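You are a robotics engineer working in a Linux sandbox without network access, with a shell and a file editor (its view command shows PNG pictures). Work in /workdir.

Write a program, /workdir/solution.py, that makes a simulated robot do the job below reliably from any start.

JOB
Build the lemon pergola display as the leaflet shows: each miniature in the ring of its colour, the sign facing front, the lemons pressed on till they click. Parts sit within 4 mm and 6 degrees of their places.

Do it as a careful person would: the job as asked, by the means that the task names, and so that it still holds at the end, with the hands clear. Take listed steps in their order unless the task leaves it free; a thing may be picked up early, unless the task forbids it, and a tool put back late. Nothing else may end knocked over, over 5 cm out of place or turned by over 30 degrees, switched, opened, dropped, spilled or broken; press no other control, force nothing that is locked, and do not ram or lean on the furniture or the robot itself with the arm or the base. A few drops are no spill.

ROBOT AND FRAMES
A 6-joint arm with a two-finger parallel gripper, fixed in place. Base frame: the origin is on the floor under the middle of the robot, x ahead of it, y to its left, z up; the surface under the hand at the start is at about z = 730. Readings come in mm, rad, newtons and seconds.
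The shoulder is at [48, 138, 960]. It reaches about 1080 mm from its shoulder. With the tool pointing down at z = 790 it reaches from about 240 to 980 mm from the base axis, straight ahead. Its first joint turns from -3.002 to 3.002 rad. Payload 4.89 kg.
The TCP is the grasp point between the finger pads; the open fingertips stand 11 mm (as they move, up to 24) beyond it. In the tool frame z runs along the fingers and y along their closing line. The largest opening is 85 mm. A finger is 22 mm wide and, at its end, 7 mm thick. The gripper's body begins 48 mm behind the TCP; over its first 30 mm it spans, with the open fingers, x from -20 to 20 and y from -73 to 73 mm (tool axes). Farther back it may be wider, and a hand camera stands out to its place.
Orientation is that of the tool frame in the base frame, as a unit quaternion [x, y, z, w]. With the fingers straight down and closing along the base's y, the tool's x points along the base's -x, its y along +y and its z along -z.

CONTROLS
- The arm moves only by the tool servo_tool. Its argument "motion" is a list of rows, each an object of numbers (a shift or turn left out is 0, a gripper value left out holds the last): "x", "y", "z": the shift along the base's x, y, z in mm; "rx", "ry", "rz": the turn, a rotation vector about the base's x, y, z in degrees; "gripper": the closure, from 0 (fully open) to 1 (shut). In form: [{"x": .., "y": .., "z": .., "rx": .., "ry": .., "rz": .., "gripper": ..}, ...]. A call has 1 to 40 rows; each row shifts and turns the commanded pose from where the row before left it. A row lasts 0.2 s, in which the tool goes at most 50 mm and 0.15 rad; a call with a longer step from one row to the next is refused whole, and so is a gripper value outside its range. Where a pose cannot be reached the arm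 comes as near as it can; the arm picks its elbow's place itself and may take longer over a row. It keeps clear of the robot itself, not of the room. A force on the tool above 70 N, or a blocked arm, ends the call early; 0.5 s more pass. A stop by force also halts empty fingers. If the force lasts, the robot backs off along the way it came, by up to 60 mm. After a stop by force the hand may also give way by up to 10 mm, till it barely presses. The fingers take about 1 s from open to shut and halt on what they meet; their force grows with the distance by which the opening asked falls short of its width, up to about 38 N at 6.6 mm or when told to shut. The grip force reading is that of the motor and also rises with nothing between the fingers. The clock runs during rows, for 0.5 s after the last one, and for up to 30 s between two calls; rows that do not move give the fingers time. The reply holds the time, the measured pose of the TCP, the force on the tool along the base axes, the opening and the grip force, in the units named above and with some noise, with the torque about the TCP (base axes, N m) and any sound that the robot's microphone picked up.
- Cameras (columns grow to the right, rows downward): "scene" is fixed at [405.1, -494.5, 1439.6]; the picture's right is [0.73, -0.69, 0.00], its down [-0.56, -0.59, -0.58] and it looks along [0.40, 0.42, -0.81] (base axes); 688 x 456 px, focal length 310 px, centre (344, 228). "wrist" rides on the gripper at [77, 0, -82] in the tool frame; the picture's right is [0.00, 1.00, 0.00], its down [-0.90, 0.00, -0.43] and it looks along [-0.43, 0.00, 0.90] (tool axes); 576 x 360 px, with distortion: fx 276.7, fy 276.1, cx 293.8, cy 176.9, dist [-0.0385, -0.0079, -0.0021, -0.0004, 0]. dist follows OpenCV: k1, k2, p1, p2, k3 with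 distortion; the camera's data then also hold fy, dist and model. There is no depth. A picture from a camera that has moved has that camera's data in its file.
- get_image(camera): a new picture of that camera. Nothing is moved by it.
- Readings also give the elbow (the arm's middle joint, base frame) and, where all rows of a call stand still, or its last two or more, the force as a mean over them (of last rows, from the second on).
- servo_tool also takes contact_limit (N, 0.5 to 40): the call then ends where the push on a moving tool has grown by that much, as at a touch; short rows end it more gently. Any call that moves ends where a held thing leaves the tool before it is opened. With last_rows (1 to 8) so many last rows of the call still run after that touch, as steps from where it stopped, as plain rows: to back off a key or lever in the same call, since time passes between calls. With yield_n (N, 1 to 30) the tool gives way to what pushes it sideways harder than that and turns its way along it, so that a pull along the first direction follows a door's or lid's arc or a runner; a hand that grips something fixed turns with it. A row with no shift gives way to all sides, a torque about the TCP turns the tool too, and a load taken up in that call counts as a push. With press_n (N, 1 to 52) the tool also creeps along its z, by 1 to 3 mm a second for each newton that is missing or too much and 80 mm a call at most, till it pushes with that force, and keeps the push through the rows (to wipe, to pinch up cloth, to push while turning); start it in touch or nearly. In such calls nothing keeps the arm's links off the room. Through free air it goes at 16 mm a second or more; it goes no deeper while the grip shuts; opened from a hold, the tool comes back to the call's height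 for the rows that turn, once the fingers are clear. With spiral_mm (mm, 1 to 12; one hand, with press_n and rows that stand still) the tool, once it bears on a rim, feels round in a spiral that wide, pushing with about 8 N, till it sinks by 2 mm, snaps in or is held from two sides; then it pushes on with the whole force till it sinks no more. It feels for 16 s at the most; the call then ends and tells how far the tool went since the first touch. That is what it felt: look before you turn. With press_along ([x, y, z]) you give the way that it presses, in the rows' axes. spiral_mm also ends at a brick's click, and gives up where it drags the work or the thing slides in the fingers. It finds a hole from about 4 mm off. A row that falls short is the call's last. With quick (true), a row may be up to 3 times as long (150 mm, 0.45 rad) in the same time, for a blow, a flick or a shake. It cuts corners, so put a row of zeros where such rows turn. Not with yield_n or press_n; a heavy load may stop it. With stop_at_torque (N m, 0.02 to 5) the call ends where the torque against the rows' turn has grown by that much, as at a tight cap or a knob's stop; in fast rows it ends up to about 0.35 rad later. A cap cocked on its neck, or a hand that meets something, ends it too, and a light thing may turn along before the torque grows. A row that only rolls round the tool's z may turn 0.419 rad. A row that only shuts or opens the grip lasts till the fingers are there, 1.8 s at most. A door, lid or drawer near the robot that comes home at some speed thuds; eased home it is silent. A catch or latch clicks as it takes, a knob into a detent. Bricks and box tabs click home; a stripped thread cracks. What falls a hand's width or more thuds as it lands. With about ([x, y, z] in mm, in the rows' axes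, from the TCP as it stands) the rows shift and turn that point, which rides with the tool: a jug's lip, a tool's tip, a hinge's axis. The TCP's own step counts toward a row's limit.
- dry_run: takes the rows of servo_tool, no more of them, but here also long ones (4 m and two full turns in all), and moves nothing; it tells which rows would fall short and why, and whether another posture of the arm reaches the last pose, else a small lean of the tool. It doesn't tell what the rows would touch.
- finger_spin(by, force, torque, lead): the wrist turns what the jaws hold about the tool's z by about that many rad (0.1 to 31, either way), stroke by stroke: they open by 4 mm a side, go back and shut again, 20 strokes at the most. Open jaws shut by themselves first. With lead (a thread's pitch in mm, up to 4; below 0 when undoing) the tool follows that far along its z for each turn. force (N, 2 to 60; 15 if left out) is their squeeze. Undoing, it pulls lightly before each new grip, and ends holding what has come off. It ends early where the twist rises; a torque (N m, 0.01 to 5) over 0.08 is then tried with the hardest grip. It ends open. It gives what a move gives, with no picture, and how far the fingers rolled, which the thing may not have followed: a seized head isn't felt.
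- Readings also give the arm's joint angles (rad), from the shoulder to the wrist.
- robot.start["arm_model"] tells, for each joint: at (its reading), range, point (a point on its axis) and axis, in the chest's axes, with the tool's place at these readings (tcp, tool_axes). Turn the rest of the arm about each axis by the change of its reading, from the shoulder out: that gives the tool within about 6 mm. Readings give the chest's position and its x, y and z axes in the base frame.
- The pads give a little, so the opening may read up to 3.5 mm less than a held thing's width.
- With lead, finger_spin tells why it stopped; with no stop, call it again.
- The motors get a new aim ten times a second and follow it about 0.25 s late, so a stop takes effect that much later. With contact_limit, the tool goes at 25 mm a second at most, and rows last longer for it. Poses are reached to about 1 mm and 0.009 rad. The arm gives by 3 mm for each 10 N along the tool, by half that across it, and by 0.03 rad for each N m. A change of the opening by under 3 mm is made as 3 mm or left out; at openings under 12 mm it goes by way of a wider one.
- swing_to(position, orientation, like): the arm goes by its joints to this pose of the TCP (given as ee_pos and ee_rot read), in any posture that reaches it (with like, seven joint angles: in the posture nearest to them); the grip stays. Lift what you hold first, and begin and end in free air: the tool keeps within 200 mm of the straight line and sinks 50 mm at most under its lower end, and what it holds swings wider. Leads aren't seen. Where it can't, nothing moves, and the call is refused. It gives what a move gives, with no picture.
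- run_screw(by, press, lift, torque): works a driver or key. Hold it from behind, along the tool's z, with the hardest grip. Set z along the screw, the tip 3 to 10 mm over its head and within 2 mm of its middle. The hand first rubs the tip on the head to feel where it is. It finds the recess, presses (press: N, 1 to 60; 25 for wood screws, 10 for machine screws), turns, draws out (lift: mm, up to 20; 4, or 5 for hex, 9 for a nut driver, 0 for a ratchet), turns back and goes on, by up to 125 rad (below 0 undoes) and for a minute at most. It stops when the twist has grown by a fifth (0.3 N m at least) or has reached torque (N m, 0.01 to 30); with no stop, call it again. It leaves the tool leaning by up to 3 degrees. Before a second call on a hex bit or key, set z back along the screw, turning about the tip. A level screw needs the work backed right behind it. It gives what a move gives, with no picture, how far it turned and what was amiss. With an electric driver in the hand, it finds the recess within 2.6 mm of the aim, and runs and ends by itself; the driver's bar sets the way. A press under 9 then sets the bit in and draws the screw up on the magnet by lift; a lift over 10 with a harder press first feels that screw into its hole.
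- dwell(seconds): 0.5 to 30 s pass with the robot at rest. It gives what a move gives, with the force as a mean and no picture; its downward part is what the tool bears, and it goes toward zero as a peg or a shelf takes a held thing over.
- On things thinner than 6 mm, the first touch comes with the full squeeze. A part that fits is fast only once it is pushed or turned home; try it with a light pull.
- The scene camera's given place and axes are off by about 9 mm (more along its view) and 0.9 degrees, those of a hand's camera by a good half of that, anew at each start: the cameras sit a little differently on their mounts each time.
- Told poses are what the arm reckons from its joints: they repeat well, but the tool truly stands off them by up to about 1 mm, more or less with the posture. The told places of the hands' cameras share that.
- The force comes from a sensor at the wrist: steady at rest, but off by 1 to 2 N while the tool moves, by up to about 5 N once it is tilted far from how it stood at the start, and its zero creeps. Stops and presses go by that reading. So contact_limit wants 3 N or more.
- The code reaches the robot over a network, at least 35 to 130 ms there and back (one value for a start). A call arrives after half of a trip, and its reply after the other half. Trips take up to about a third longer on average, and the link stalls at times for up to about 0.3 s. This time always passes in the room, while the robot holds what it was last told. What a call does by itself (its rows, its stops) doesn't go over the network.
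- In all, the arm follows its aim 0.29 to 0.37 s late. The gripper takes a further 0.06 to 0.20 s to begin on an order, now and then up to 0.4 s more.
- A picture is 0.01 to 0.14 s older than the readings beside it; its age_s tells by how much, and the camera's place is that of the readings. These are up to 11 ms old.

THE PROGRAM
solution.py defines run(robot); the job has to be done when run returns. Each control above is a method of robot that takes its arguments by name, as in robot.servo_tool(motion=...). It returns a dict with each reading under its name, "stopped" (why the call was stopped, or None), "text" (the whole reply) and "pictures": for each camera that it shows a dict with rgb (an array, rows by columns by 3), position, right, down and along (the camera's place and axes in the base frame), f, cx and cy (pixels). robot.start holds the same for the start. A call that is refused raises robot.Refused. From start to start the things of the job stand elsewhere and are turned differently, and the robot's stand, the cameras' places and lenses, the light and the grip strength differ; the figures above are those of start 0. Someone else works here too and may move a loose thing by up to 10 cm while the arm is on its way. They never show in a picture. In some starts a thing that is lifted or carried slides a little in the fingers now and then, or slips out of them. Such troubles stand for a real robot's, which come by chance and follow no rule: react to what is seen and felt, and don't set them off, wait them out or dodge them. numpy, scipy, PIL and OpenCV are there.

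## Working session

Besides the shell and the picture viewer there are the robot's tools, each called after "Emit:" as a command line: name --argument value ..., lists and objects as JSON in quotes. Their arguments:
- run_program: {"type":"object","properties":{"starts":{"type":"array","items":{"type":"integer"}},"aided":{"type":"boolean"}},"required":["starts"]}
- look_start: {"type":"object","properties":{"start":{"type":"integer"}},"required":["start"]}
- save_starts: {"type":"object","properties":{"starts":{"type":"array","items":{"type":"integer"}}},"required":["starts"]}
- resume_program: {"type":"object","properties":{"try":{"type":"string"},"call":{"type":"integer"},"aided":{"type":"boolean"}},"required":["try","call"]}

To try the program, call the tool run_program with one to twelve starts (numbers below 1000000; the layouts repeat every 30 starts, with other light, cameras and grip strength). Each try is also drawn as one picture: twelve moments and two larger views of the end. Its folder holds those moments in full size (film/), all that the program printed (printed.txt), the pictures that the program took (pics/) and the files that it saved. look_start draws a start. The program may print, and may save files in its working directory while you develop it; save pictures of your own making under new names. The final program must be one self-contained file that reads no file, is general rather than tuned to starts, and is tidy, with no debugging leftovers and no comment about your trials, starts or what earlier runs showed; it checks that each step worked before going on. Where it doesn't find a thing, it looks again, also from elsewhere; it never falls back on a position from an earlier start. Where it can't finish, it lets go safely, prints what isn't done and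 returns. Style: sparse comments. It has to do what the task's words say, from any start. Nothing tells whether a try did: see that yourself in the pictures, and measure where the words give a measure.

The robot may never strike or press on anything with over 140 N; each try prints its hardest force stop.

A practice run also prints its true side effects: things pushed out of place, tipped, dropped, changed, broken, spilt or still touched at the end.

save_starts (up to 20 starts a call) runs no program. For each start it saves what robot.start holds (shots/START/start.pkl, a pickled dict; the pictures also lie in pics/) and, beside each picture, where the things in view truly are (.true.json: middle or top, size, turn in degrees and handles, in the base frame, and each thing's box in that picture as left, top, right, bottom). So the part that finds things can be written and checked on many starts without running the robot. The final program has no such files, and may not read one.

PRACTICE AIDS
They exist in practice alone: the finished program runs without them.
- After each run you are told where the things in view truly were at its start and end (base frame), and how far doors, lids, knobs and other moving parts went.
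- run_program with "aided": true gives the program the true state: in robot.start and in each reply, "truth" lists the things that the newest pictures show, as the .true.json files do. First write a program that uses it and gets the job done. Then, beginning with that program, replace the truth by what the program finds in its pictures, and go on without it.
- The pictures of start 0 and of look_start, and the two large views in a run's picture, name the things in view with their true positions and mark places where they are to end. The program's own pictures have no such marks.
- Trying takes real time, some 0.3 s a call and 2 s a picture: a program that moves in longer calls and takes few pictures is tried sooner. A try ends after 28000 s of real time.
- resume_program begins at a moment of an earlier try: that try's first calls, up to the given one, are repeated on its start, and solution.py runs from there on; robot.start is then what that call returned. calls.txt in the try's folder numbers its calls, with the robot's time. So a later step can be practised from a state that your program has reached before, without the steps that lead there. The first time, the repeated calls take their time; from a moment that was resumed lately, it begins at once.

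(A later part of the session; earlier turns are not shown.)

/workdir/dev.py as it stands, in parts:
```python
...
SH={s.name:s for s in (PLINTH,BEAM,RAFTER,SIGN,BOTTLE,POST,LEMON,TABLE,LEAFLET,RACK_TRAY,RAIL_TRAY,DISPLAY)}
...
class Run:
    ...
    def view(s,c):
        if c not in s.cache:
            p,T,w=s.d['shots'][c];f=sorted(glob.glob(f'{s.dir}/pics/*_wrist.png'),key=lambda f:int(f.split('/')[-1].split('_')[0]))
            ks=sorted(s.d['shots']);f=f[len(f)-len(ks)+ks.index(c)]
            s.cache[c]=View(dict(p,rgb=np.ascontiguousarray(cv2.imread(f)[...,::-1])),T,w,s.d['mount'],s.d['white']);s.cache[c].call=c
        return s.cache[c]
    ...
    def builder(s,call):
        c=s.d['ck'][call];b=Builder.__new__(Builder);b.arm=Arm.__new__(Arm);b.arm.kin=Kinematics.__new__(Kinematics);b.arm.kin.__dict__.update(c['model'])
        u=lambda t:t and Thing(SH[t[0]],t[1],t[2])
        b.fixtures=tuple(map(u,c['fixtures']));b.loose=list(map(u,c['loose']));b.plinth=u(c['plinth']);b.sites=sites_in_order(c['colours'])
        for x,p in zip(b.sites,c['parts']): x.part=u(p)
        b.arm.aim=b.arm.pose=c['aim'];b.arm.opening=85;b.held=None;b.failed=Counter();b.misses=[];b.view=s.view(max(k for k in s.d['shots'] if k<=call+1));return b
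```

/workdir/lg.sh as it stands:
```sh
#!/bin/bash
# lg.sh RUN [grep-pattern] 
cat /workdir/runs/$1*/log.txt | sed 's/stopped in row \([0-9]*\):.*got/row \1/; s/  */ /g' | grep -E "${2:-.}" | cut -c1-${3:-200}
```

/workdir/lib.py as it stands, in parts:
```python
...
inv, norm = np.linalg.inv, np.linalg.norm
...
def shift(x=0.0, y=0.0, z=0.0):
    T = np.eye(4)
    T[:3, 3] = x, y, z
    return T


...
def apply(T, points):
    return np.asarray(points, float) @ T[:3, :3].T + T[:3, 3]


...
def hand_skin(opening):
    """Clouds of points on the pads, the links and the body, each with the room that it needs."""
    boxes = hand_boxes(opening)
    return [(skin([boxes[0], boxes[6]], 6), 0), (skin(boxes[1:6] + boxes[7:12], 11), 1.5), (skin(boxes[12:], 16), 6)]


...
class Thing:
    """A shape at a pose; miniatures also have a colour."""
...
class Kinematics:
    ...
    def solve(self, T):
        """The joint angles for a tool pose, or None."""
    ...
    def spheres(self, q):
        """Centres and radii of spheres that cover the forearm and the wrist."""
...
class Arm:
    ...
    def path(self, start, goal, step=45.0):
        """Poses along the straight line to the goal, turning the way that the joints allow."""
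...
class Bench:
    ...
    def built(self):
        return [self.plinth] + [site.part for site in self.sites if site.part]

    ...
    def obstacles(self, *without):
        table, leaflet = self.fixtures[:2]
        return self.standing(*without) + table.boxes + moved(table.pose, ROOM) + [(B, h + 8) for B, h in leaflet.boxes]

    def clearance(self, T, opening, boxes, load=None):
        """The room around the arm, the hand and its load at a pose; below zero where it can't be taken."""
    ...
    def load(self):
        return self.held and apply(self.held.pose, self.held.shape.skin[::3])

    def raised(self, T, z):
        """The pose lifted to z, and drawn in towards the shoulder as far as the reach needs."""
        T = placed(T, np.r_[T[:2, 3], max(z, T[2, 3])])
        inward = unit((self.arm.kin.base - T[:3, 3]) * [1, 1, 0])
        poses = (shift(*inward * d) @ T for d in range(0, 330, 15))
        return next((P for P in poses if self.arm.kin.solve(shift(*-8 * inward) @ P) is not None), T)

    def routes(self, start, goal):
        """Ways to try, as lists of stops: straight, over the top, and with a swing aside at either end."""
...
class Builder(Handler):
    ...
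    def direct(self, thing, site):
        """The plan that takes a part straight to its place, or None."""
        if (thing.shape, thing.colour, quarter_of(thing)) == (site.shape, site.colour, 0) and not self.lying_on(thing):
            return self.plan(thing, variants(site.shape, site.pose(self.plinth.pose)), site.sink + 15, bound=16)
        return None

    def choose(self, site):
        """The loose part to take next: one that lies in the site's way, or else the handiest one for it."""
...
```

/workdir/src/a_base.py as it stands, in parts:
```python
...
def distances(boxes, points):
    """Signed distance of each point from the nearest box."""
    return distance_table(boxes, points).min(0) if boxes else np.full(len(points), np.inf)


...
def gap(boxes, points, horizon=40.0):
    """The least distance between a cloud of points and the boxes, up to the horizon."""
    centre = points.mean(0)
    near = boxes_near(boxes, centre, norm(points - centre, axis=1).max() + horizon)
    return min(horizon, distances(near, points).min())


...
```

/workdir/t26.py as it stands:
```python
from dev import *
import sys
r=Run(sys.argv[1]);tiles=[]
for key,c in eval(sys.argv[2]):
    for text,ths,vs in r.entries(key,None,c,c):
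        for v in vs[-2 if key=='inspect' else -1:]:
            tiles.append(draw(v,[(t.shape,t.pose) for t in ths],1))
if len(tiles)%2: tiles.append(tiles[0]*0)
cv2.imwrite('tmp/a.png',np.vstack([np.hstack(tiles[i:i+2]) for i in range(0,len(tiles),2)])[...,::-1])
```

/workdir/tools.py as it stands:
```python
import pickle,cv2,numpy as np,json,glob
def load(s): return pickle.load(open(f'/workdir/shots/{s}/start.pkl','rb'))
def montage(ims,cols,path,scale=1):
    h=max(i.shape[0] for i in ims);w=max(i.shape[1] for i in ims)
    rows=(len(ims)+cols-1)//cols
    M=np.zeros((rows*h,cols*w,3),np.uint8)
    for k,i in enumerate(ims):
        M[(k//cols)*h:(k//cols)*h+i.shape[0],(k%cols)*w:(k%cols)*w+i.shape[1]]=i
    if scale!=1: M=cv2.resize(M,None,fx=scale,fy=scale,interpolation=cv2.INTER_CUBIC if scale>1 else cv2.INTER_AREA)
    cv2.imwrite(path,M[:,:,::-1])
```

```bash
cd /workdir && cat src/e_arm.py; ./lg.sh 027_start17 '.' 190 | awk '$1>=205 && $1<=470' | grep -v -E 'track|in hand 0.05|checkpoint' | head -120
```

```text
# ---------------------------------------------------------------- the arm

class Kinematics:
    """The six joints of the arm, in the posture that it starts in: elbow up, wrist not flipped."""

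    def __init__(self, start):
        model = start["arm_model"]
        real = [0, 1, 3, 4, 5, 6]
        points = np.array(model["point"])[real] + start["chest position"]
        axes = np.array(model["axis"])[real]
        self.limits = np.array(model["range"])[real]
        self.base = points[0]
        self.upper, self.fore = (norm(np.cross(points[k + 1] - points[k], axes[1])) for k in (1, 2))
        self.aside = (points[4] - points[0]) @ axes[1]
        self.wrist = (points[4] - points[5]) @ axes[4]
        self.hand = (np.array(model["tcp"]) + start["chest position"] - points[4]) @ axes[5]

    def solve(self, T):
        """The joint angles for a tool pose, or None."""
        x, z = T[:3, 0], T[:3, 2]
        centre = T[:3, 3] - self.hand * z - self.base
        if norm(centre[:2]) < self.aside + 60:
            return None
        pan = np.arctan2(centre[1], centre[0]) - np.arcsin(self.aside / norm(centre[:2]))
        out, left = np.array([np.cos(pan), np.sin(pan), 0]), np.array([-np.sin(pan), np.cos(pan), 0])
        back = unit(np.cross(left, z))
        joint = centre + self.wrist * back
        r, h = joint @ out, joint[2]
        cosine = (r * r + h * h - self.upper ** 2 - self.fore ** 2) / (2 * self.upper * self.fore)
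        if abs(cosine) > 1:
            return None
        elbow = np.arccos(cosine)
        lift = np.arctan2(r, h) - np.arctan2(self.fore * np.sin(elbow), self.upper + self.fore * cosine)
        nod = lift + elbow + np.pi / 2 - (np.arctan2(-back @ out, -back[2]) + np.pi / 2) % (2 * np.pi) + np.pi / 2
        q = np.array([pan, lift, elbow, nod, np.arccos(np.clip(left @ z, -1, 1)),
                      np.arctan2(np.cross(back, x) @ z, back @ x)])
        spare = np.minimum(q - self.limits[:, 0], self.limits[:, 1] - q)
        # Bent further, the wrist would meet the forearm.
        bend = np.interp(abs(q[3] - 2.3), (1.2, 2.2), (2.5, 2.2))
        return q if (spare > [0.1, 0.1, 0.2, 0.1, 0.05, 0.06]).all() and 0.22 < q[4] < bend else None

    def chain(self, q):
        """The elbow, the three joints of the wrist and the tool's pose."""
        out, left = np.array([np.cos(q[0]), np.sin(q[0]), 0]), np.array([-np.sin(q[0]), np.cos(q[0]), 0])

        def along(a):
            return np.sin(a) * out + np.cos(a) * Z

        elbow = self.base + self.upper * along(q[1])
        first = elbow + self.fore * along(q[1] + q[2])
        back = -along(q[1] + q[2] - q[3] + np.pi / 2)
        second = first + self.aside * left
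        third = second - self.wrist * back
        z = np.cos(q[4]) * left + np.sin(q[4]) * np.cross(back, left)
        x = np.cos(q[5]) * back + np.sin(q[5]) * np.cross(z, back)
        T = shift(*third + self.hand * z)
        T[:3, :3] = np.c_[x, np.cross(z, x), z]
        return elbow, first, second, third, T

    def spheres(self, q):
        """Centres and radii of spheres that cover the forearm and the wrist."""
        elbow, first, second, third, T = self.chain(q)
        z = T[:3, 2]
        links = [(elbow, first, 50, 9), (first - 0.16 * (second - first), second, 52, 5),
                 (second - 0.2 * (third - second), third, 48, 4), (third - 25 * z, third + 80 * z, 45, 4)]
        return (np.vstack([np.linspace(a, b, n) for a, b, _, n in links]),
                np.concatenate([np.full(n, r) for _, _, r, n in links]))


class Arm:
    """Moves the tool and keeps the last readings and the commanded pose."""

    def __init__(self, robot):
        self.robot = robot
        self.kin = Kinematics(robot.start)
        self.mount, self.white = np.eye(4), 220.0
        self.clicks = 0
        self.note(robot.start)
        self.aim = self.pose.copy()

    def note(self, reply):
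        self.reply = reply
        self.pose = placed(twist(np.r_[0, 0, 0, Rotation.from_quat(reply["ee_rot"]).as_rotvec()]), reply["ee_pos"])
        self.opening = reply["gripper_width"]
        heard = " ".join(row for row in reply["text"].splitlines() if row.startswith("heard"))
        self.clicks += "snap" in heard or "click" in heard

    def path(self, start, goal, step=45.0):
        """Poses along the straight line to the goal, turning the way that the joints allow."""
        a, b = self.kin.solve(start), self.kin.solve(goal)
        way = goal[:3, 3] - start[:3, 3]
        spin = rotvec(goal @ inv(start))
        by_joints = a is not None and b is not None and (norm(spin) > 0.6 or abs(b[5] - a[5]) > 2)
        n = int(norm(way) / step + 0.999) or 1
        while True:
            poses = []
            for t in np.arange(1, n) / n:
                R = self.kin.chain(a + t * (b - a))[4] if by_joints else twist(np.r_[0, 0, 0, t * spin]) @ start
                poses.append(placed(R, start[:3, 3] + t * way))
            poses.append(goal)
            widest = max(norm(rotvec(q @ inv(p))) for p, q in zip([start] + poses, poses))
            if widest < 0.145 or n > 150:
                return poses
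            n = max(n + 1, int(n * widest / 0.145))

    def send(self, poses, opening=None, **options):
        """Runs through the poses; tells whether the tool got to the last one unstopped."""
        for k in range(0, len(poses), 40):
            rows, last = [], self.aim
            for T in poses[k:k + 40]:
                step = np.r_[T[:3, 3] - last[:3, 3], np.degrees(rotvec(T @ inv(last)))]
                rows.append(dict(zip(("x", "y", "z", "rx", "ry", "rz"), step.tolist())))
                last = T
            if opening is not None:
                rows[0]["gripper"] = float(np.clip(1 - opening / 85, 0, 1))
            try:
                self.note(self.robot.servo_tool(motion=rows, **options))
            except self.robot.Refused as refusal:
                raise Trouble(f"a move was refused ({refusal})") from refusal
            if self.reply["stopped"] or (norm(self.pose[:3, 3] - last[:3, 3]) > 12 and norm(self.reply["force"]) < 9):
                way = [self.aim] + poses[k:k + 40]
                way = [placed(b, p) for a, b in zip(way, way[1:]) for p in np.linspace(a[:3, 3], b[:3, 3], 30)]
                on_line = min(way, key=lambda T: norm((T - self.pose)[:3, 3]))
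                self.aim = on_line if "row's line" in self.reply["text"] else self.pose.copy()
                if 'as much as was asked' not in str(self.reply['stopped']): note('STOP', self.reply["stopped"], self.reply["force"], (self.pose - last)[:3, 3], [l for l in self.reply['text'].split('\n')[9:] if not l.startswith(('chest', 'joints allow', 'elbow'))])  # DEV
                return False
            self.aim = last
        return True

    def go(self, goal, step=45.0, opening=None, **options):
        return self.send(self.path(self.aim, goal, step), opening, **options)

    def resync(self):
        """Counts further moves from where the tool really is."""
        self.aim = self.pose.copy()

    def creep(self, goal, point, tolerance=0.35):
        """Shifts the tool until a point that rides with it stands where it would at the goal."""
        for _ in range(4):
            miss = apply(goal, point) - apply(self.pose, point)
            note('   creep', miss, 1000 * rotvec(self.pose @ inv(goal)))  # DEV
            if norm(miss[:2]) < tolerance and abs(miss[2]) < 1.2:
                return
            self.go(shift(*miss * (0.8 if norm(miss) < 2 else 1)) @ self.aim, 2.0, contact_limit=5)

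    def push(self, force, depth):
        """Goes down until the push has grown by so much."""
        return self.go(shift(z=-depth) @ self.aim, 1.5 if force < 10 else 2.5, contact_limit=force)

    def ease(self):
        """Takes a lasting downward push off the tool."""
        if self.reply["force"][2] > 7:
            self.go(shift(z=self.pose[2, 3] - self.aim[2, 3]) @ self.aim, 3)

    def grip(self, opening):
        self.note(self.robot.servo_tool(motion=[{"gripper": float(np.clip(1 - opening / 85, 0, 1))}]))

    def look(self):
        picture = self.robot.get_image(camera="wrist")["pictures"]["wrist"]
        return View(picture, self.pose, self.opening, self.mount, self.white)


def camera_pose(target, distance, yaw, lean):
    """The tool pose whose camera looks at the target from that far, leaning from the vertical towards yaw."""
    R = downward(yaw, lean - 25.5)
    sight = apply(turn(Z, yaw) @ turn(Y, -lean), -Z)
    return placed(R, np.asarray(target) - distance * sight - apply(R, CAMERA_AT))


 205 384.3 creep [0.1 -1.0 0.6] [1.5 -3.4 -1.5]
 206 385.2 creep [0.3 0.5 -0.4] [1.5 -3.4 -1.5]
 208 389.3 lowered high -0.35 [0.4 0.3] [0.1 -0.1 0.5] [0.0 -0.0 0.0]
 213 396.3 measure sign [2.0 0.4 3.3] 0.37 merit 0.68
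 215 403.8 creep [-0.7 1.1 -57.5] [-3.7 2.5 -1.1]
 216 410.2 creep [-0.1 1.5 -0.1] [-3.7 2.5 -1.1]
 217 411.2 creep [-0.3 0.2 0.3] [-3.7 2.5 -1.1]
 218 413.2 touch 5.13 [0.5 -0.6 0.5]
 219 415.1 press 20 high 5.23 [-2.3 1.9 20.3] 0
 220 417.2 press 35 high 5.13 [-6.1 2.8 36.2] 0
 221 419.3 STOP None [0.2 -0.7 -0.4] [-0.7 -0.4 -15.7] []
 224 423.7 measure sign [0.7 -0.6 4.7] 3.96 merit 0.91
 226 430.3 creep [-0.3 -0.9 -58.4] [7.9 -1.0 -1.1]
 227 437.1 creep [-0.0 -1.2 -1.0] [7.9 -1.0 -1.1]
 228 437.9 creep [0.1 0.2 -1.2] [7.9 -1.0 -1.1]
 229 438.8 creep [0.2 0.2 -0.0] [7.9 -1.0 -1.1]
 230 441.1 touch 4.66 [-0.1 -0.6 0.6]
 231 443.0 press 20 high 4.46 [-2.4 0.1 20.0] 0
 232 444.9 press 35 high 4.46 [-4.4 1.6 34.8] 0
 233 447.0 STOP None [0.1 0.0 -0.6] [-1.8 0.3 -15.4] []
 236 451.4 measure sign [0.6 -0.5 4.6] 4.48 merit 0.91
 240 457.9 inspect sign [694.4 -45.1 773.5] [-1.2 0.2 -0.2] tilt 5.16 merit 0.93
 240 457.9 plan 4.22 tilts 5.16 0.00 open 19 [-25.0 -0.0 56.8]
 243 466.0 hover [-0.3 -0.1 -0.2] merit 0.71
 245 470.8 shut 5.20 [1.0 -0.8 0.3] [-0.3 0.7 0.1]
 250 475.7 in hand 0 [-0.0 -0.1 -0.0] [-0.0 -0.0 -0.0] merit 0.69
 250 475.7 in hand 0.17 [-0.5 -0.0 1.4] [0.0 -2.1 0.0] merit 0.73
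 252 477.4 creep [0.5 -0.1 -9.4] [-2.3 -0.4 1.6]
 253 479.3 creep [0.1 0.1 0.2] [-2.3 -0.4 1.6]
 254 482.5 lowered high -0.81 [0.1 -0.1] [0.5 -0.8 0.1] [0.1 0.0 0.0]
 259 489.6 measure sign [-0.4 0.7 -1.1] 0.78 merit 0.84
 263 498.4 inspect post [788.3 374.3 831.0] [-0.4 0.1 -0.5] tilt 0.16 merit 0.83
 263 498.4 plan 0.11 tilts 0.16 0.00 open 28 [-0.0 0.0 145.8]
 266 508.1 hover [0.0 -0.1 -0.0] merit 0.78
 268 513.3 shut 13.50 [0.7 -0.9 0.8] [1.1 -0.8 0.6]
 273 523.8 in hand 0 [-0.1 -0.1 -0.0] [0.1 -0.0 -0.0] merit 0.77
 273 523.8 in hand 0.17 [0.4 -0.2 -0.9] [0.0 -0.3 -0.0] merit 0.79
 275 525.6 creep [-1.6 -0.4 -10.5] [4.3 -3.5 -0.0]
 276 527.7 creep [-0.0 -0.5 -0.1] [4.3 -3.5 -0.0]
 277 528.6 creep [0.9 0.2 -0.3] [4.3 -3.5 -0.0]
 278 529.5 creep [-0.7 0.1 -0.1] [4.3 -3.5 -0.0]
 280 534.9 lowered high 0.29 [0.1 0.3] [0.5 -0.4 0.6] [0.0 0.1 0.0]
 285 541.9 measure post [0.2 0.4 0.1] 0.09 merit 0.79
 289 548.6 inspect post [780.5 170.8 831.6] [-0.4 0.7 0.1] tilt 0.21 merit 0.81
 289 548.6 plan 0.26 tilts 0.21 0.00 open 28 [-0.0 0.0 145.8]
 292 555.7 hover [0.1 -0.4 -0.1] merit 0.71
 294 560.6 shut 14.00 [0.1 -0.8 0.5] [0.1 -0.5 0.9]
 299 566.3 in hand 0 [0.0 0.1 0.0] [0.1 -0.0 -0.0] merit 0.79
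 299 566.3 in hand 0.17 [0.8 0.1 -1.0] [0.1 -0.6 0.0] merit 0.82
 301 568.5 creep [-0.1 -0.1 -9.5] [-1.2 0.4 0.0]
 302 570.4 creep [0.4 0.3 -0.4] [-1.1 2.4 0.0]
 303 571.3 creep [0.4 0.3 -0.6] [-1.1 2.4 0.0]
 304 572.2 creep [-0.5 -0.3 0.4] [-1.1 2.4 -2.0]
 306 577.6 lowered high 0.41 [0.0 0.0] [0.2 -0.6 0.7] [0.1 0.0 0.0]
 311 584.2 measure post [-0.2 0.6 0.6] 0.17 merit 0.80
 315 591.6 inspect post [785.9 305.7 831.1] [-0.5 -0.5 -0.0] tilt 0.20 merit 0.80
 315 591.6 plan 0.02 tilts 0.20 0.00 open 28 [-0.0 0.0 145.8]
 318 595.5 hover [-0.0 0.1 0.1] merit 0.79
 320 600.6 shut 13.50 [0.2 -0.7 1.0] [-0.4 -0.1 0.6]
 322 606.7 SOUND heard: thud
 322 606.7 STOP stopped in row 16: the held thing left the tool; the commanded pose is now the measured one [0.3 -1.3 0.5] [115.9 286.5 0.9] [heard: thud stopped in row 16: the held thing le
 322 606.7 TROUBLE the arm was stopped on its way (stopped in row 16: the held thing left the tool; the commanded pose is now the measured one)
 346 629.9 surveyed 11 12 [0.5 -0.1 0.1]
 346 629.9 hemmed in post [865.9 -450.4 743.1] 30.00
 350 666.2 inspect post [783.1 237.9 831.2] [-0.5 -0.3 0.2] tilt 0.15 merit 0.79
 350 666.2 plan 1.64 tilts 14.94 15.00 open 28 [2.0 0.0 145.5]
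 353 673.2 hover [-0.0 0.2 0.1] merit 0.68
 355 678.2 shut 14.00 [1.1 -1.7 1.4] [0.0 0.7 0.2]
 360 687.0 in hand 0 [0.0 0.2 -0.0] [0.1 -0.0 -0.0] merit 0.68
 360 687.0 in hand 0.17 [-1.0 0.3 -3.7] [0.2 0.6 -0.0] merit 0.68
 362 689.2 creep [0.1 0.1 -8.7] [-3.8 -4.3 0.0]
 363 691.0 creep [-0.0 -0.0 0.1] [-3.8 -4.3 0.0]
 364 695.6 lowered high -0.09 [-0.4 0.1] [0.6 -0.7 1.5] [0.1 -0.0 0.0]
 369 702.4 measure post [-0.1 0.2 0.2] 0.03 merit 0.80
 369 702.4 hemmed in post [865.9 -450.4 743.1] 30.00
 373 710.0 inspect post [866.3 -457.0 749.4] [0.4 -6.5 6.2] tilt 86.00 merit 0.55
 373 710.0 plan 9.76 tilts 29.62 60.00 open 28 [-22.2 0.0 112.8]
 376 715.2 hover [-0.4 0.3 0.8] merit 0.20
 376 715.2 TROUBLE the post is not where it was
 400 740.8 surveyed 11 11 [0.5 -0.0 0.3]
 404 765.4 inspect post [728.3 70.7 753.7] [-0.2 -0.0 -0.1] tilt 106.83 merit 0.71
 404 765.4 plan 10.88 tilts 46.83 60.00 open 28 [22.2 0.0 112.8]
 407 770.9 hover [0.1 0.0 -0.1] merit 0.64
 409 776.8 shut 13.50 [3.1 -3.6 2.5] [0.5 1.2 1.3]
 414 786.5 in hand 0 [-0.0 0.2 0.0] [-0.1 0.0 0.0] merit 0.58
 414 786.5 in hand 0.17 [-1.3 -0.0 0.7] [-0.2 0.9 -0.0] merit 0.68
 416 788.7 creep [-2.2 -2.1 -8.9] [3.1 -6.6 -0.0]
 417 790.8 creep [0.3 -0.4 -2.6] [3.1 -6.6 -0.0]
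 418 792.0 creep [0.5 -0.2 -2.7] [3.6 -4.2 1.4]
 419 793.2 creep [0.4 -0.4 -2.7] [4.8 -4.3 -1.6]
 421 795.6 lowered high 27.63 [-0.4 -0.0] [-3.5 0.6 -1.9] [0.2 -0.4 -0.3]
 422 796.9 pushed high 26.69 [-0.1 0.6] [-3.4 1.3 -2.8] [0.2 -0.4 -0.3]
 427 802.3 in hand 0 [0.0 -0.1 -0.0] [0.5 -0.0 -0.0] merit 0.52
 427 802.3 in hand 0.17 [-1.7 -0.2 -2.7] [0.7 0.1 -0.0] merit 0.63
 429 804.5 creep [-0.2 -2.1 -9.8] [0.7 -2.5 -0.0]
 430 806.5 creep [-0.7 -0.0 -1.7] [3.0 -1.0 -0.6]
 431 807.4 creep [-0.3 -0.7 -1.9] [4.9 -3.8 -1.7]
 432 808.6 creep [-0.4 -0.2 -1.8] [3.0 -1.0 -0.6]
 434 811.0 lowered high 26.70 [0.2 0.7] [-3.6 0.8 -2.0] [0.2 -0.4 -0.3]
 435 812.3 pushed high 26.16 [0.1 1.3] [-3.8 0.7 -2.5] [0.2 -0.4 -0.3]
 440 817.7 in hand 0 [-0.0 0.0 0.0] [0.3 0.0 -0.0] merit 0.50
 440 817.7 in hand 0.17 [-1.3 -0.0 -6.7] [0.6 -1.0 -0.0] merit 0.65
 442 819.9 creep [-1.6 -4.8 -9.0] [4.5 -4.2 -0.0]
 443 822.1 creep [-0.4 -0.4 -2.9] [4.5 -4.2 -0.0]
 444 823.3 creep [-0.4 -0.3 -2.9] [4.5 -4.2 -0.0]
 445 824.5 creep [-0.3 -0.2 -2.9] [4.5 -4.2 -0.0]
 447 826.9 lowered high 27.65 [0.5 1.1] [-4.0 0.7 -2.0] [0.2 -0.4 -0.3]
 448 828.1 pushed high 27.31 [0.6 0.6] [-3.7 0.7 -2.9] [0.2 -0.4 -0.3]
 453 833.6 in hand 0 [-0.1 0.1 0.0] [0.0 -0.0 0.0] merit 0.55
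 453 833.6 in hand 0.17 [-1.5 0.1 -5.2] [0.2 -0.2 0.0] merit 0.65
 455 835.8 creep [-0.1 0.8 -8.4] [3.1 -4.8 -0.0]
 456 837.8 creep [-0.4 -0.4 -2.4] [3.1 -4.8 -0.0]
 457 839.0 creep [-0.1 -0.4 -2.5] [4.3 -5.2 3.2]
 458 840.2 creep [-0.1 -0.3 -2.5] [4.3 -5.2 3.2]
 460 842.6 lowered high 27.42 [0.2 0.0] [-3.6 1.2 -1.9] [0.1 -0.4 -0.3]
 461 843.9 pushed high 26.87 [0.2 -0.5] [-3.9 1.0 -2.4] [0.1 -0.4 -0.3]
 466 849.3 in hand 0 [-0.1 -0.3 0.0] [0.2 -0.0 -0.0] merit 0.52
 466 849.3 in hand 0.17 [-1.5 -0.4 -3.1] [0.3 0.3 -0.1] merit 0.62
 468 851.5 creep [1.0 -0.9 -8.3] [-0.3 1.4 0.0]
 469 853.3 creep [0.0 -0.0 -0.8] [1.1 2.4 0.8]
```

```bash
cd /workdir && python3 t26.py 027_start17 "[('inspect',373),('inspect',404),('hover',407),('in hand 0 ',414),('in hand 0.17',440)]"
```

```text
(no output)
```

View /workdir/tmp/a.png

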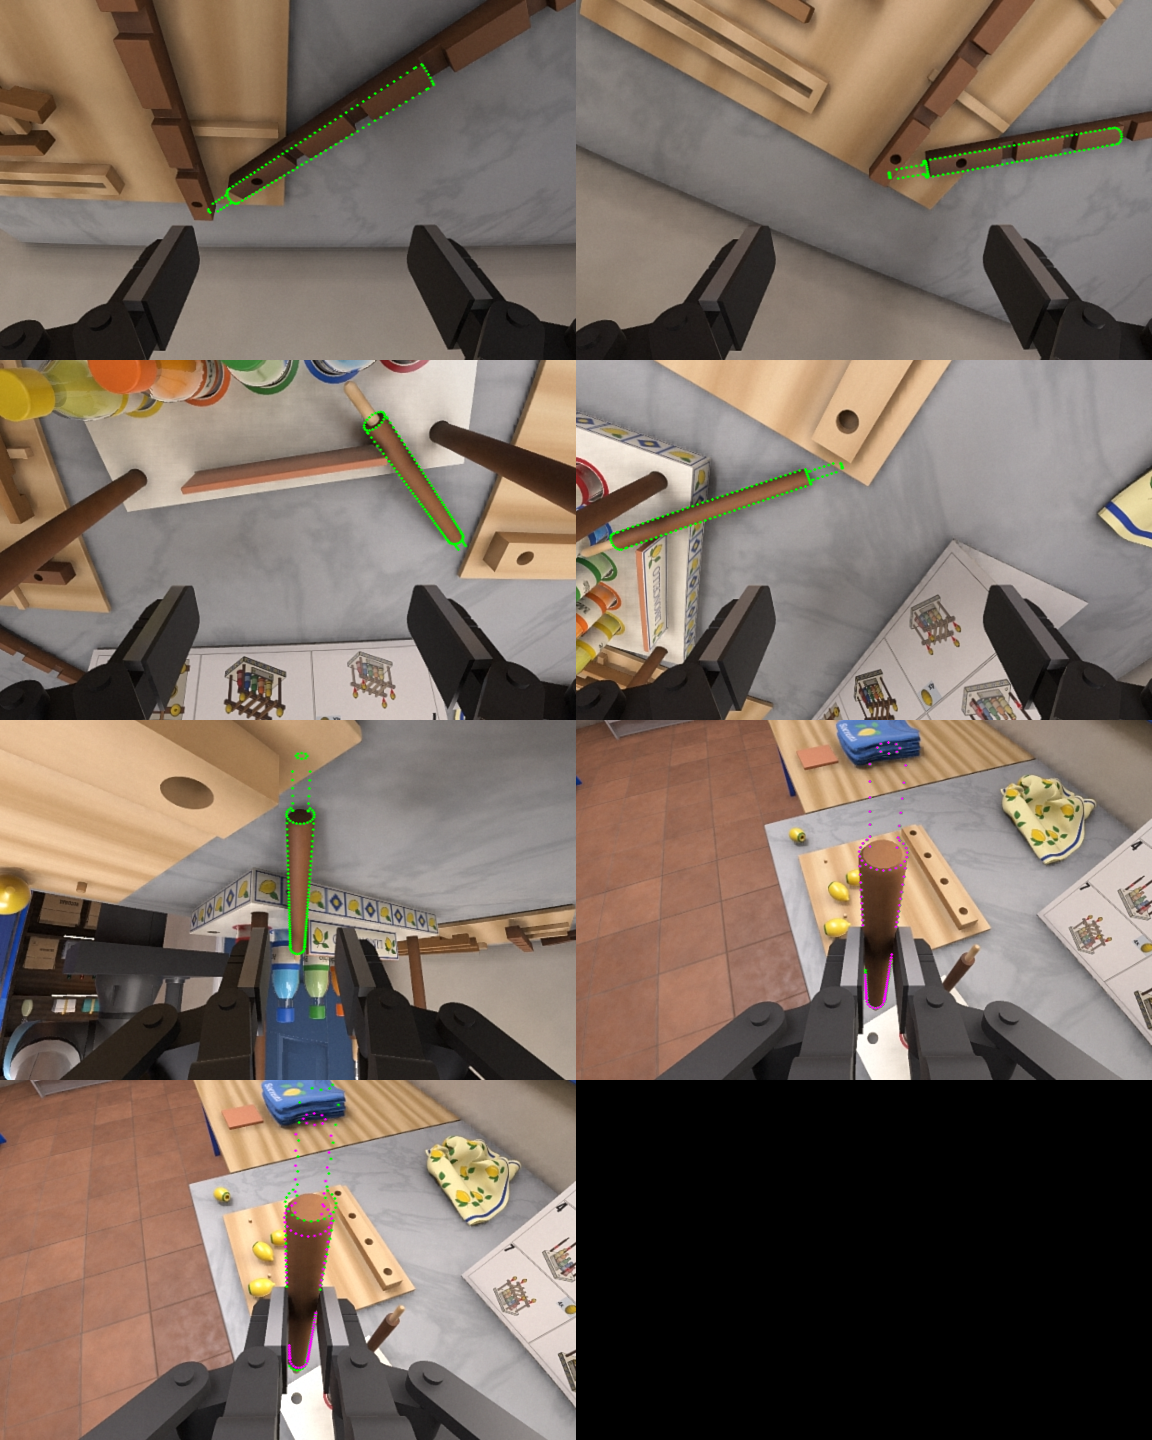

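```bash
cd /workdir && ./lg.sh 027_start16 '.' 190 | awk '$1>=285' | grep -v -E 'track|in hand|checkpoint|creep|lowered|shut' | head -70; python3 - <<'E'
from dev import *
r=Run('027_start16')
for c in sorted(r.d['ck']):
    b=r.d['ck'][c]
    print(c,[ (apply(T,SH[n].middle).round().tolist()) for n,T,_ in b['loose'] if n=='lemon'])
E
```

```text
 291 495.7 measure post [0.3 -0.2 0.2] 0.22 merit 0.81
 295 506.0 inspect beam [852.6 -359.2 742.6] [-0.6 0.5 0.1] tilt 3.06 merit 0.74
 295 506.0 plan 0.44 tilts 3.06 0.00 open 30 [-0.0 0.0 19.1]
 298 513.3 hover [0.1 0.0 0.0] merit 0.78
 301 520.6 TROUBLE there is no clear way for the arm
 311 531.8 set down 0.20
 337 560.7 surveyed 10 10 [-0.1 0.1 0.2]
 337 560.7 hemmed in lemon [984.3 324.5 746.7] 30.00
 341 597.6 inspect lemon [987.1 324.0 745.1] [2.8 -0.5 -1.6] tilt 96.87 merit 0.36
 341 597.6 stage lemon 21.37 tilts 22.85 35.83 open 39 [-16.8 -2.5 12.7] to [658.7 322.1 770.8]
 344 606.4 hover [-0.2 -0.2 0.2] merit 0.31
 348 615.7 TROUBLE the fingers did not close on the lemon
 372 641.6 surveyed 9 10 [0.1 0.0 0.0]
 376 676.8 inspect beam [740.5 -310.7 753.7] [-0.1 -0.0 0.1] tilt 0.24 merit 0.75
 376 676.8 plan 0.33 tilts 0.24 0.00 open 30 [0.0 -0.0 19.1]
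 379 684.2 hover [-0.0 -0.0 0.0] merit 0.63
 398 714.6 measure beam [-0.3 -0.0 -0.6] 1.58 merit 0.29
 400 720.7 measure beam [-0.4 0.7 -0.4] 0.55 merit 0.42
 404 730.6 inspect beam [851.6 -359.2 742.8] [-0.0 -0.3 -0.5] tilt 3.04 merit 0.74
 404 730.6 plan 0.62 tilts 3.04 0.00 open 30 [0.0 -0.0 19.1]
 407 742.1 hover [0.0 0.0 -0.0] merit 0.77
 425 774.9 measure beam [0.4 -0.6 -0.4] 0.83 merit 0.80
 429 781.2 inspect rafter [598.3 -195.8 753.8] [0.2 0.2 0.0] tilt 0.60 merit 0.73
 429 781.2 plan 0.26 tilts 0.60 0.00 open 24 [-12.0 0.0 19.2]
 432 787.7 hover [-0.0 0.2 -0.2] merit 0.67
 451 815.4 measure rafter [0.2 -0.7 -0.8] 2.31 merit 0.78
 455 822.6 inspect rafter [598.7 -245.9 753.8] [0.3 0.5 -1.1] tilt 0.57 merit 0.75
 455 822.6 plan 0.41 tilts 0.57 0.00 open 24 [-12.0 0.0 19.2]
 458 831.7 hover [0.0 0.0 -0.0] merit 0.60
 477 859.0 measure rafter [0.6 -0.5 -0.6] 2.87 merit 0.84
 481 867.8 inspect rafter [550.1 -350.5 751.6] [0.1 0.3 -0.2] tilt 8.43 merit 0.77
 481 867.8 plan 0.50 tilts 8.43 0.00 open 24 [12.0 -0.0 19.2]
 484 873.6 hover [0.1 0.1 0.0] merit 0.57
 503 903.0 measure rafter [0.3 0.4 -0.8] 1.91 merit 0.80
 507 910.4 inspect rafter [598.2 -295.8 753.6] [-0.5 -0.3 0.1] tilt 1.13 merit 0.69
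 507 910.4 plan 0.16 tilts 1.13 0.00 open 24 [-12.0 0.0 19.2]
 510 914.9 hover [-0.2 0.0 0.0] merit 0.64
 529 941.6 measure rafter [0.5 -1.0 -0.9] 2.56 merit 0.78
 533 945.8 measure beam [-0.1 0.1 -0.4] 1.19 merit 0.35
 537 950.4 inspect lemon [533.1 257.8 753.4] [-0.0 0.8 -3.5] tilt 85.79 merit 0.64
 537 950.4 plan 5.12 tilts 40.79 45.00 open 44 [-12.0 0.0 32.0]
 540 961.1 hover [-0.1 0.0 -0.1] merit 0.59
 552 982.4 pushed high 0.62 [0.3 -0.7] [-2.1 -0.9 1.9] [0.1 -0.2 0.1]
 553 984.3 SOUND heard: snap
 553 984.3 pushed hard high -0.64 [0.7 -0.8] [-2.4 -0.4 3.7] [0.1 -0.2 0.0]
 558 989.4 measure lemon [0.1 0.9 -0.3] 0.82 merit 0.57
 562 993.0 measure beam [-0.3 0.4 -0.1] 1.27 merit 0.18
 566 999.8 inspect lemon [496.4 124.9 745.6] [0.6 -1.2 1.4] tilt 80.66 merit 0.60
 566 999.8 plan 4.76 tilts 50.66 30.00 open 44 [-8.5 0.0 34.7]
 569 1007.2 hover [0.0 -0.0 -0.1] merit 0.65
 582 1031.5 pushed high 0.62 [1.2 -0.8] [-0.3 -0.7 4.9] [0.0 -0.0 0.1]
 583 1033.4 SOUND heard: snap
 583 1033.4 pushed hard high -1.54 [0.8 -0.8] [-0.9 -0.1 2.9] [-0.1 -0.2 0.0]
 588 1038.8 measure lemon [-0.0 0.3 -0.4] 1.87 merit 0.59
 592 1042.7 measure beam [0.8 -1.1 -0.0] 0.87 merit 0.78
 596 1048.8 inspect lemon [596.8 410.2 756.2] [-0.7 -0.2 2.6] tilt 76.51 merit 0.67
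 596 1048.8 plan 4.77 tilts 46.51 30.00 open 44 [8.5 0.0 34.7]
 599 1055.0 hover [-0.1 0.2 0.2] merit 0.06
 599 1055.0 TROUBLE the lemon is not where it was
 621 1083.8 surveyed 1 2 [-0.4 -0.5 0.0]
 625 1092.9 measure beam [1.1 -0.9 -0.5] 0.92 merit 0.75
 629 1098.8 inspect lemon [598.0 410.1 753.1] [0.3 -0.5 -0.0] tilt 84.15 merit 0.53
 629 1098.8 plan 5.49 tilts 39.15 45.00 open 44 [12.0 0.0 32.0]
 632 1104.0 hover [0.0 -0.0 -0.0] merit 0.36
 647 1128.6 pushed high 0.44 [-0.4 -0.0] [0.5 1.1 2.8] [-0.1 0.1 0.1]
 648 1130.3 SOUND heard: snap
 648 1130.3 pushed hard high -1.24 [0.2 0.6] [0.0 1.4 1.6] [-0.0 -0.1 0.0]
 653 1136.1 measure lemon [1.3 -1.4 -0.9] 1.53 merit 0.69
 657 1140.8 measure beam [0.3 -1.8 -0.8] 0.78 merit 0.60
 657 1140.8 TROUBLE no lemon is to be seen
35 [[496.0, 126.0, 745.0], [594.0, 419.0, 753.0], [530.0, 258.0, 753.0], [981.0, 323.0, 754.0]]
62 [[496.0, 126.0, 745.0], [594.0, 419.0, 753.0], [530.0, 258.0, 753.0], [981.0, 323.0, 754.0]]
86 [[496.0, 126.0, 745.0], [594.0, 419.0, 753.0], [530.0, 258.0, 753.0], [981.0, 323.0, 754.0]]
112 [[496.0, 126.0, 745.0], [594.0, 419.0, 753.0], [530.0, 258.0, 753.0], [981.0, 323.0, 754.0]]
138 [[496.0, 126.0, 745.0], [594.0, 419.0, 753.0], [530.0, 258.0, 753.0], [981.0, 323.0, 754.0]]
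164 [[496.0, 126.0, 745.0], [594.0, 419.0, 753.0], [530.0, 258.0, 753.0], [981.0, 323.0, 754.0]]
190 [[496.0, 126.0, 745.0], [594.0, 419.0, 753.0], [530.0, 258.0, 753.0], [981.0, 323.0, 754.0]]
216 [[496.0, 126.0, 745.0], [594.0, 419.0, 753.0], [530.0, 258.0, 753.0], [981.0, 323.0, 754.0]]
242 [[496.0, 126.0, 745.0], [594.0, 419.0, 753.0], [530.0, 258.0, 753.0], [981.0, 323.0, 754.0]]
265 [[496.0, 126.0, 745.0], [594.0, 419.0, 753.0], [530.0, 258.0, 753.0], [981.0, 323.0, 754.0]]
291 [[496.0, 126.0, 745.0], [594.0, 419.0, 753.0], [530.0, 258.0, 753.0], [981.0, 323.0, 754.0]]
337 [[495.0, 125.0, 745.0], [533.0, 258.0, 753.0], [597.0, 410.0, 754.0], [984.0, 324.0, 747.0]]
372 [[533.0, 257.0, 757.0], [496.0, 126.0, 744.0], [598.0, 410.0, 754.0]]
400 [[533.0, 257.0, 757.0], [496.0, 126.0, 744.0], [598.0, 410.0, 754.0]]
425 [[533.0, 257.0, 757.0], [496.0, 126.0, 744.0], [598.0, 410.0, 754.0]]
451 [[533.0, 257.0, 757.0], [496.0, 126.0, 744.0], [598.0, 410.0, 754.0]]
477 [[533.0, 257.0, 757.0], [496.0, 126.0, 744.0], [598.0, 410.0, 754.0]]
503 [[533.0, 257.0, 757.0], [496.0, 126.0, 744.0], [598.0, 410.0, 754.0]]
529 [[533.0, 257.0, 757.0], [496.0, 126.0, 744.0], [598.0, 410.0, 754.0]]
558 [[496.0, 126.0, 744.0], [598.0, 410.0, 754.0]]
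588 [[598.0, 410.0, 754.0]]
621 [[598.0, 411.0, 753.0]]
653 []
679 [[1010.0, 447.0, 776.0]]
705 []
731 [[1035.0, 446.0, 745.0]]
761 []
```

```bash
cd /workdir && ls runs/027_start16 runs/027_start16/film | head -40; ls shots | tr '\n' ' '; python3 - <<'E'
from dev import *
r=Run('027_start16')
ks=[k for k in sorted(r.d['shots']) if k<36]
print(ks)
ims=[r.view(k).rgb for k in ks[-6:]]
cv2.imwrite('tmp/a.png',np.vstack([np.hstack(ims[i:i+2]) for i in range(0,6,2)])[...,::-1])
E
```

```text
runs/027_start16:
calls.txt
dump.pkl
film
film.png
log.txt
pics
printed.txt
solution.py

runs/027_start16/film:
00_0s.png
01_39s.png
02_103s.png
03_146s.png
04_203s.png
05_295s.png
06_407s.png
07_594s.png
08_832s.png
09_976s.png
10_1150s.png
11_1322s.png
0 1 2 3 4 5 6 7 8 9 [2, 4, 6, 8, 10, 12, 14, 16, 19, 21, 23, 25, 27, 29, 31, 33, 35]
```

View /workdir/tmp/a.png

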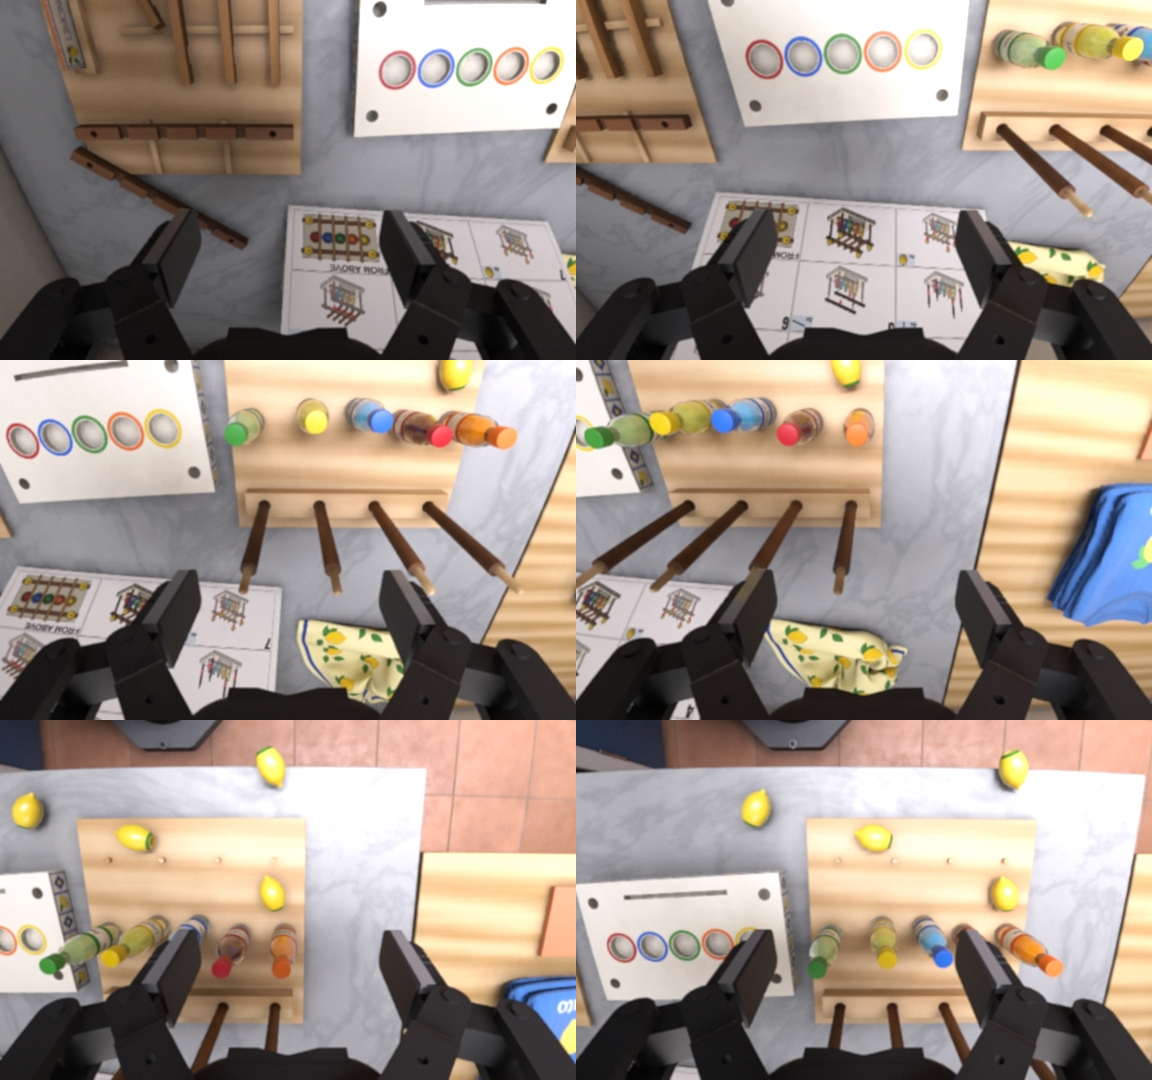

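```bash
cd /workdir && for k in lemon post beam rafter sign miniature; do echo -n "$k inspect: "; cat runs/02[5-7]_*/log.txt | grep -E " inspect .*$k" | awk '{print $NF}' | sort -n | awk '{a[NR]=$1} END{printf "n=%d  ",NR; for(i=1;i<=12&&i<=NR;i++) printf "%s ",a[i]; print " med",a[int(NR/2)]}'; done; cat runs/02[5-7]_*/log.txt | grep -E " hover " | awk '{print $NF}' | sort -n | head -30 | tr '\n' ' '; echo
cat > t33.py <<'E'
from dev import *
import lib
r=Run('027_start16');b=r.builder(291)
site=next(s for s in b.sites if not s.part)
th=b.choose(site);print(th.middle)
c,hold,pick,place=b.direct(th,site)
print(np.degrees(b.arm.kin.solve(pick)),np.degrees(b.arm.kin.solve(place)))
b.loose.remove(th);b.held=Thing(th.shape,inv(pick)@th.pose);b.hold=hold;b.arm.opening=15.6
b.arm.aim=b.arm.pose=shift(z=40)@pick
top = max(apply(t.pose, t.shape.skin)[:, 2].max() for t in b.built())
above = b.raised(place, place[2, 3] + top + 20 - apply(place, b.load())[:, 2].min())
print(pick[:3,3],place[:3,3],above[:3,3])
boxes=b.obstacles()
for stops in list(b.routes(b.arm.aim,above))[:12]:
    out=[]
    for a,c in zip([b.arm.aim]+stops,stops):
        if np.allclose(a,c): continue
        P=b.arm.path(a,c,30);q=[b.arm.kin.solve(T) for T in P]
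        out.append((c[:3,3].round().tolist(),round(min(b.clearance(T,16,boxes,b.load()) for T in P),1)))
    print(out)
E
python3 t33.py
```

```text
lemon inspect: n=92  0.14 0.36 0.38 0.47 0.53 0.54 0.55 0.57 0.59 0.59 0.60 0.61  med 0.69
post inspect: n=55  0.09 0.09 0.24 0.55 0.58 0.65 0.66 0.67 0.71 0.71 0.73 0.73  med 0.80
beam inspect: n=25  0.69 0.69 0.73 0.74 0.74 0.75 0.75 0.76 0.77 0.77 0.77 0.77  med 0.77
rafter inspect: n=43  0.53 0.67 0.68 0.68 0.69 0.69 0.69 0.69 0.70 0.71 0.71 0.71  med 0.75
sign inspect: n=12  0.81 0.82 0.82 0.83 0.83 0.83 0.86 0.86 0.87 0.88 0.89 0.93  med 0.83
miniature inspect: n=55  0.47 0.51 0.51 0.51 0.52 0.52 0.53 0.54 0.54 0.54 0.54 0.54  med 0.59
0.06 0.07 0.20 0.22 0.29 0.31 0.36 0.40 0.40 0.44 0.44 0.45 0.45 0.47 0.47 0.47 0.48 0.49 0.50 0.50 0.50 0.50 0.51 0.51 0.51 0.52 0.53 0.53 0.53 0.53 
[ 853.25 -359.64  742.5 ]
[-32.66  67.41  40.15 106.65  91.88 -85.08] [ -12.01   13.17  109.57  122.74   90.   -105.31]
[ 853.84 -359.28  761.64] [602.73  21.4  919.91] [602.73  21.4  968.89]
[([840.0, -353.0, 969.0], np.float64(-2.4)), ([603.0, 21.0, 969.0], np.float64(19.2))]
[([840.0, -353.0, 969.0], np.float64(-2.4)), ([395.0, 24.0, 969.0], np.float64(19.2)), ([603.0, 21.0, 969.0], np.float64(20.2))]
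[([827.0, -347.0, 1009.0], np.float64(-2.7)), ([603.0, 21.0, 1009.0], 34.0), ([603.0, 21.0, 969.0], np.float64(20.2))]
[([827.0, -347.0, 1009.0], np.float64(-2.7)), ([395.0, 24.0, 1009.0], 34.0), ([603.0, 21.0, 1009.0], 34.0), ([603.0, 21.0, 969.0], np.float64(20.2))]
[([813.0, -341.0, 1059.0], np.float64(-3.2)), ([603.0, 21.0, 1059.0], 34.0), ([603.0, 21.0, 969.0], np.float64(20.2))]
[([813.0, -341.0, 1059.0], np.float64(-3.2)), ([395.0, 24.0, 1059.0], 34.0), ([603.0, 21.0, 1059.0], 34.0), ([603.0, 21.0, 969.0], np.float64(20.2))]
[([786.0, -328.0, 1119.0], np.float64(-4.4)), ([603.0, 21.0, 1119.0], 34.0), ([603.0, 21.0, 969.0], np.float64(20.2))]
[([786.0, -328.0, 1119.0], np.float64(-4.4)), ([395.0, 24.0, 1119.0], 34.0), ([603.0, 21.0, 1119.0], 34.0), ([603.0, 21.0, 969.0], np.float64(20.2))]
[([745.0, -310.0, 1189.0], np.float64(-5.6)), ([603.0, 21.0, 1189.0], 34.0), ([603.0, 21.0, 969.0], np.float64(20.2))]
[([745.0, -310.0, 1189.0], np.float64(-5.6)), ([395.0, 24.0, 1189.0], 34.0), ([603.0, 21.0, 1189.0], 34.0), ([603.0, 21.0, 969.0], np.float64(20.2))]
[([840.0, -353.0, 969.0], np.float64(-2.4)), ([586.0, 134.0, 999.0], np.float64(33.7)), ([603.0, 21.0, 969.0], np.float64(20.2))]
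[([840.0, -353.0, 969.0], np.float64(-2.4)), ([395.0, 24.0, 969.0], np.float64(19.2)), ([586.0, 134.0, 999.0], 34.0), ([603.0, 21.0, 969.0], np.float64(20.2))]
```

```bash
cd /workdir && cat >> t33.py <<'E'
T0=b.arm.aim
for z in (0,10,20,40,80,120,160):
    T=shift(z=z)@T0
    q=b.arm.kin.solve(T)
    if q is None: print(z,None);continue
    centres,radii=b.arm.kin.spheres(q)
    D=[(distances([bx],centres)-radii).min()-10 for bx in boxes];k=np.argmin(D)
    print(z,round(b.clearance(T,16,boxes,b.load()),1),'arm',round(min(D),1),boxes[k][0][:3,3],[round(gap(boxes,apply(T,p))-m,1) for p,m in hand_skin(16)],round(gap(boxes,apply(T,b.load())),1))
E
python3 t33.py | tail -7; cat src/a_base.py | sed -n 95,157p
```

```text
0 18.1 arm 93.2 [953.39 -31.22 864.63] [40.0, 38.5, 34.0] 18.1
10 14.4 arm 93.4 [ 300.59 -690.02 1030.08] [40.0, 38.5, 34.0] 14.4
20 11.6 arm 93.4 [ 300.59 -690.02 1030.08] [40.0, 38.5, 34.0] 11.6
40 5.4 arm 93.4 [ 300.59 -690.02 1030.08] [40.0, 38.5, 34.0] 5.4
80 0.2 arm 93.4 [ 300.59 -690.02 1030.08] [40.0, 38.5, 34.0] 0.2
120 5.1 arm 93.4 [ 300.59 -690.02 1030.08] [40.0, 38.5, 34.0] 5.1
160 16.8 arm 93.4 [ 300.59 -690.02 1030.08] [40.0, 38.5, 34.0] 16.8
    inside, half = local(boxes, points)
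    out = np.abs(inside) - half
    return norm(np.maximum(out, 0), axis=2) + np.minimum(out.max(2), 0)


def distances(boxes, points):
    """Signed distance of each point from the nearest box."""
    return distance_table(boxes, points).min(0) if boxes else np.full(len(points), np.inf)


def boxes_near(boxes, centre, radius):
    return [b for b, d in zip(boxes, distance_table(boxes, centre[None])) if d < radius] if boxes else []


def gap(boxes, points, horizon=40.0):
    """The least distance between a cloud of points and the boxes, up to the horizon."""
    centre = points.mean(0)
    near = boxes_near(boxes, centre, norm(points - centre, axis=1).max() + horizon)
    return min(horizon, distances(near, points).min())


def hidden(boxes, points, eye, grow=0.0):
    """Which points a box hides from the eye."""
    if not boxes:
        return np.zeros(len(points), bool)
    inside, half = local(boxes, np.vstack([points, eye]))
    start, ray = inside[:, :-1], inside[:, -1:] - inside[:, :-1] + 1e-9
    a, b = (-half - grow - start) / ray, (half + grow - start) / ray
    return (np.maximum(np.minimum(a, b).max(2), 0) < np.minimum(np.maximum(a, b).min(2), 1)).any(0)


def skin(boxes, step):
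    """Points all over the faces of the boxes."""
    clouds = []
    for B, half in boxes:
        grid = np.stack(np.meshgrid(*[np.linspace(-h, h, int(2 * h / step) + 2) for h in half]), -1).reshape(-1, 3)
        clouds.append(apply(B, grid[(np.abs(grid) > half - 1e-6).any(1)]))
    return np.vstack(clouds)


def line(a, b, step=5.0):
    a, b = np.array(a, float), np.array(b, float)
    n = max(2, int(norm(b - a) / step))
    return a + np.linspace(0, 1, n + 2)[1:-1, None] * (b - a), np.tile(unit(b - a), (n, 1))


def circle(x, y, z, r, n):
    a = np.arange(n) * 2 * np.pi / n
    return np.c_[x + r * np.cos(a), y + r * np.sin(a), z + 0 * a], np.c_[-np.sin(a), np.cos(a), 0 * a]


def loop(corners, step=5.0):
    return [line(a, b, step) for a, b in zip(corners, corners[1:] + corners[:1])]


def lid(x0, x1, y0, y1, z, step):
    return loop([(x0, y0, z), (x1, y0, z), (x1, y1, z), (x0, y1, z)], step)


def joined(edges):
    return np.vstack([e[0] for e in edges]), np.vstack([e[1] for e in edges])
```

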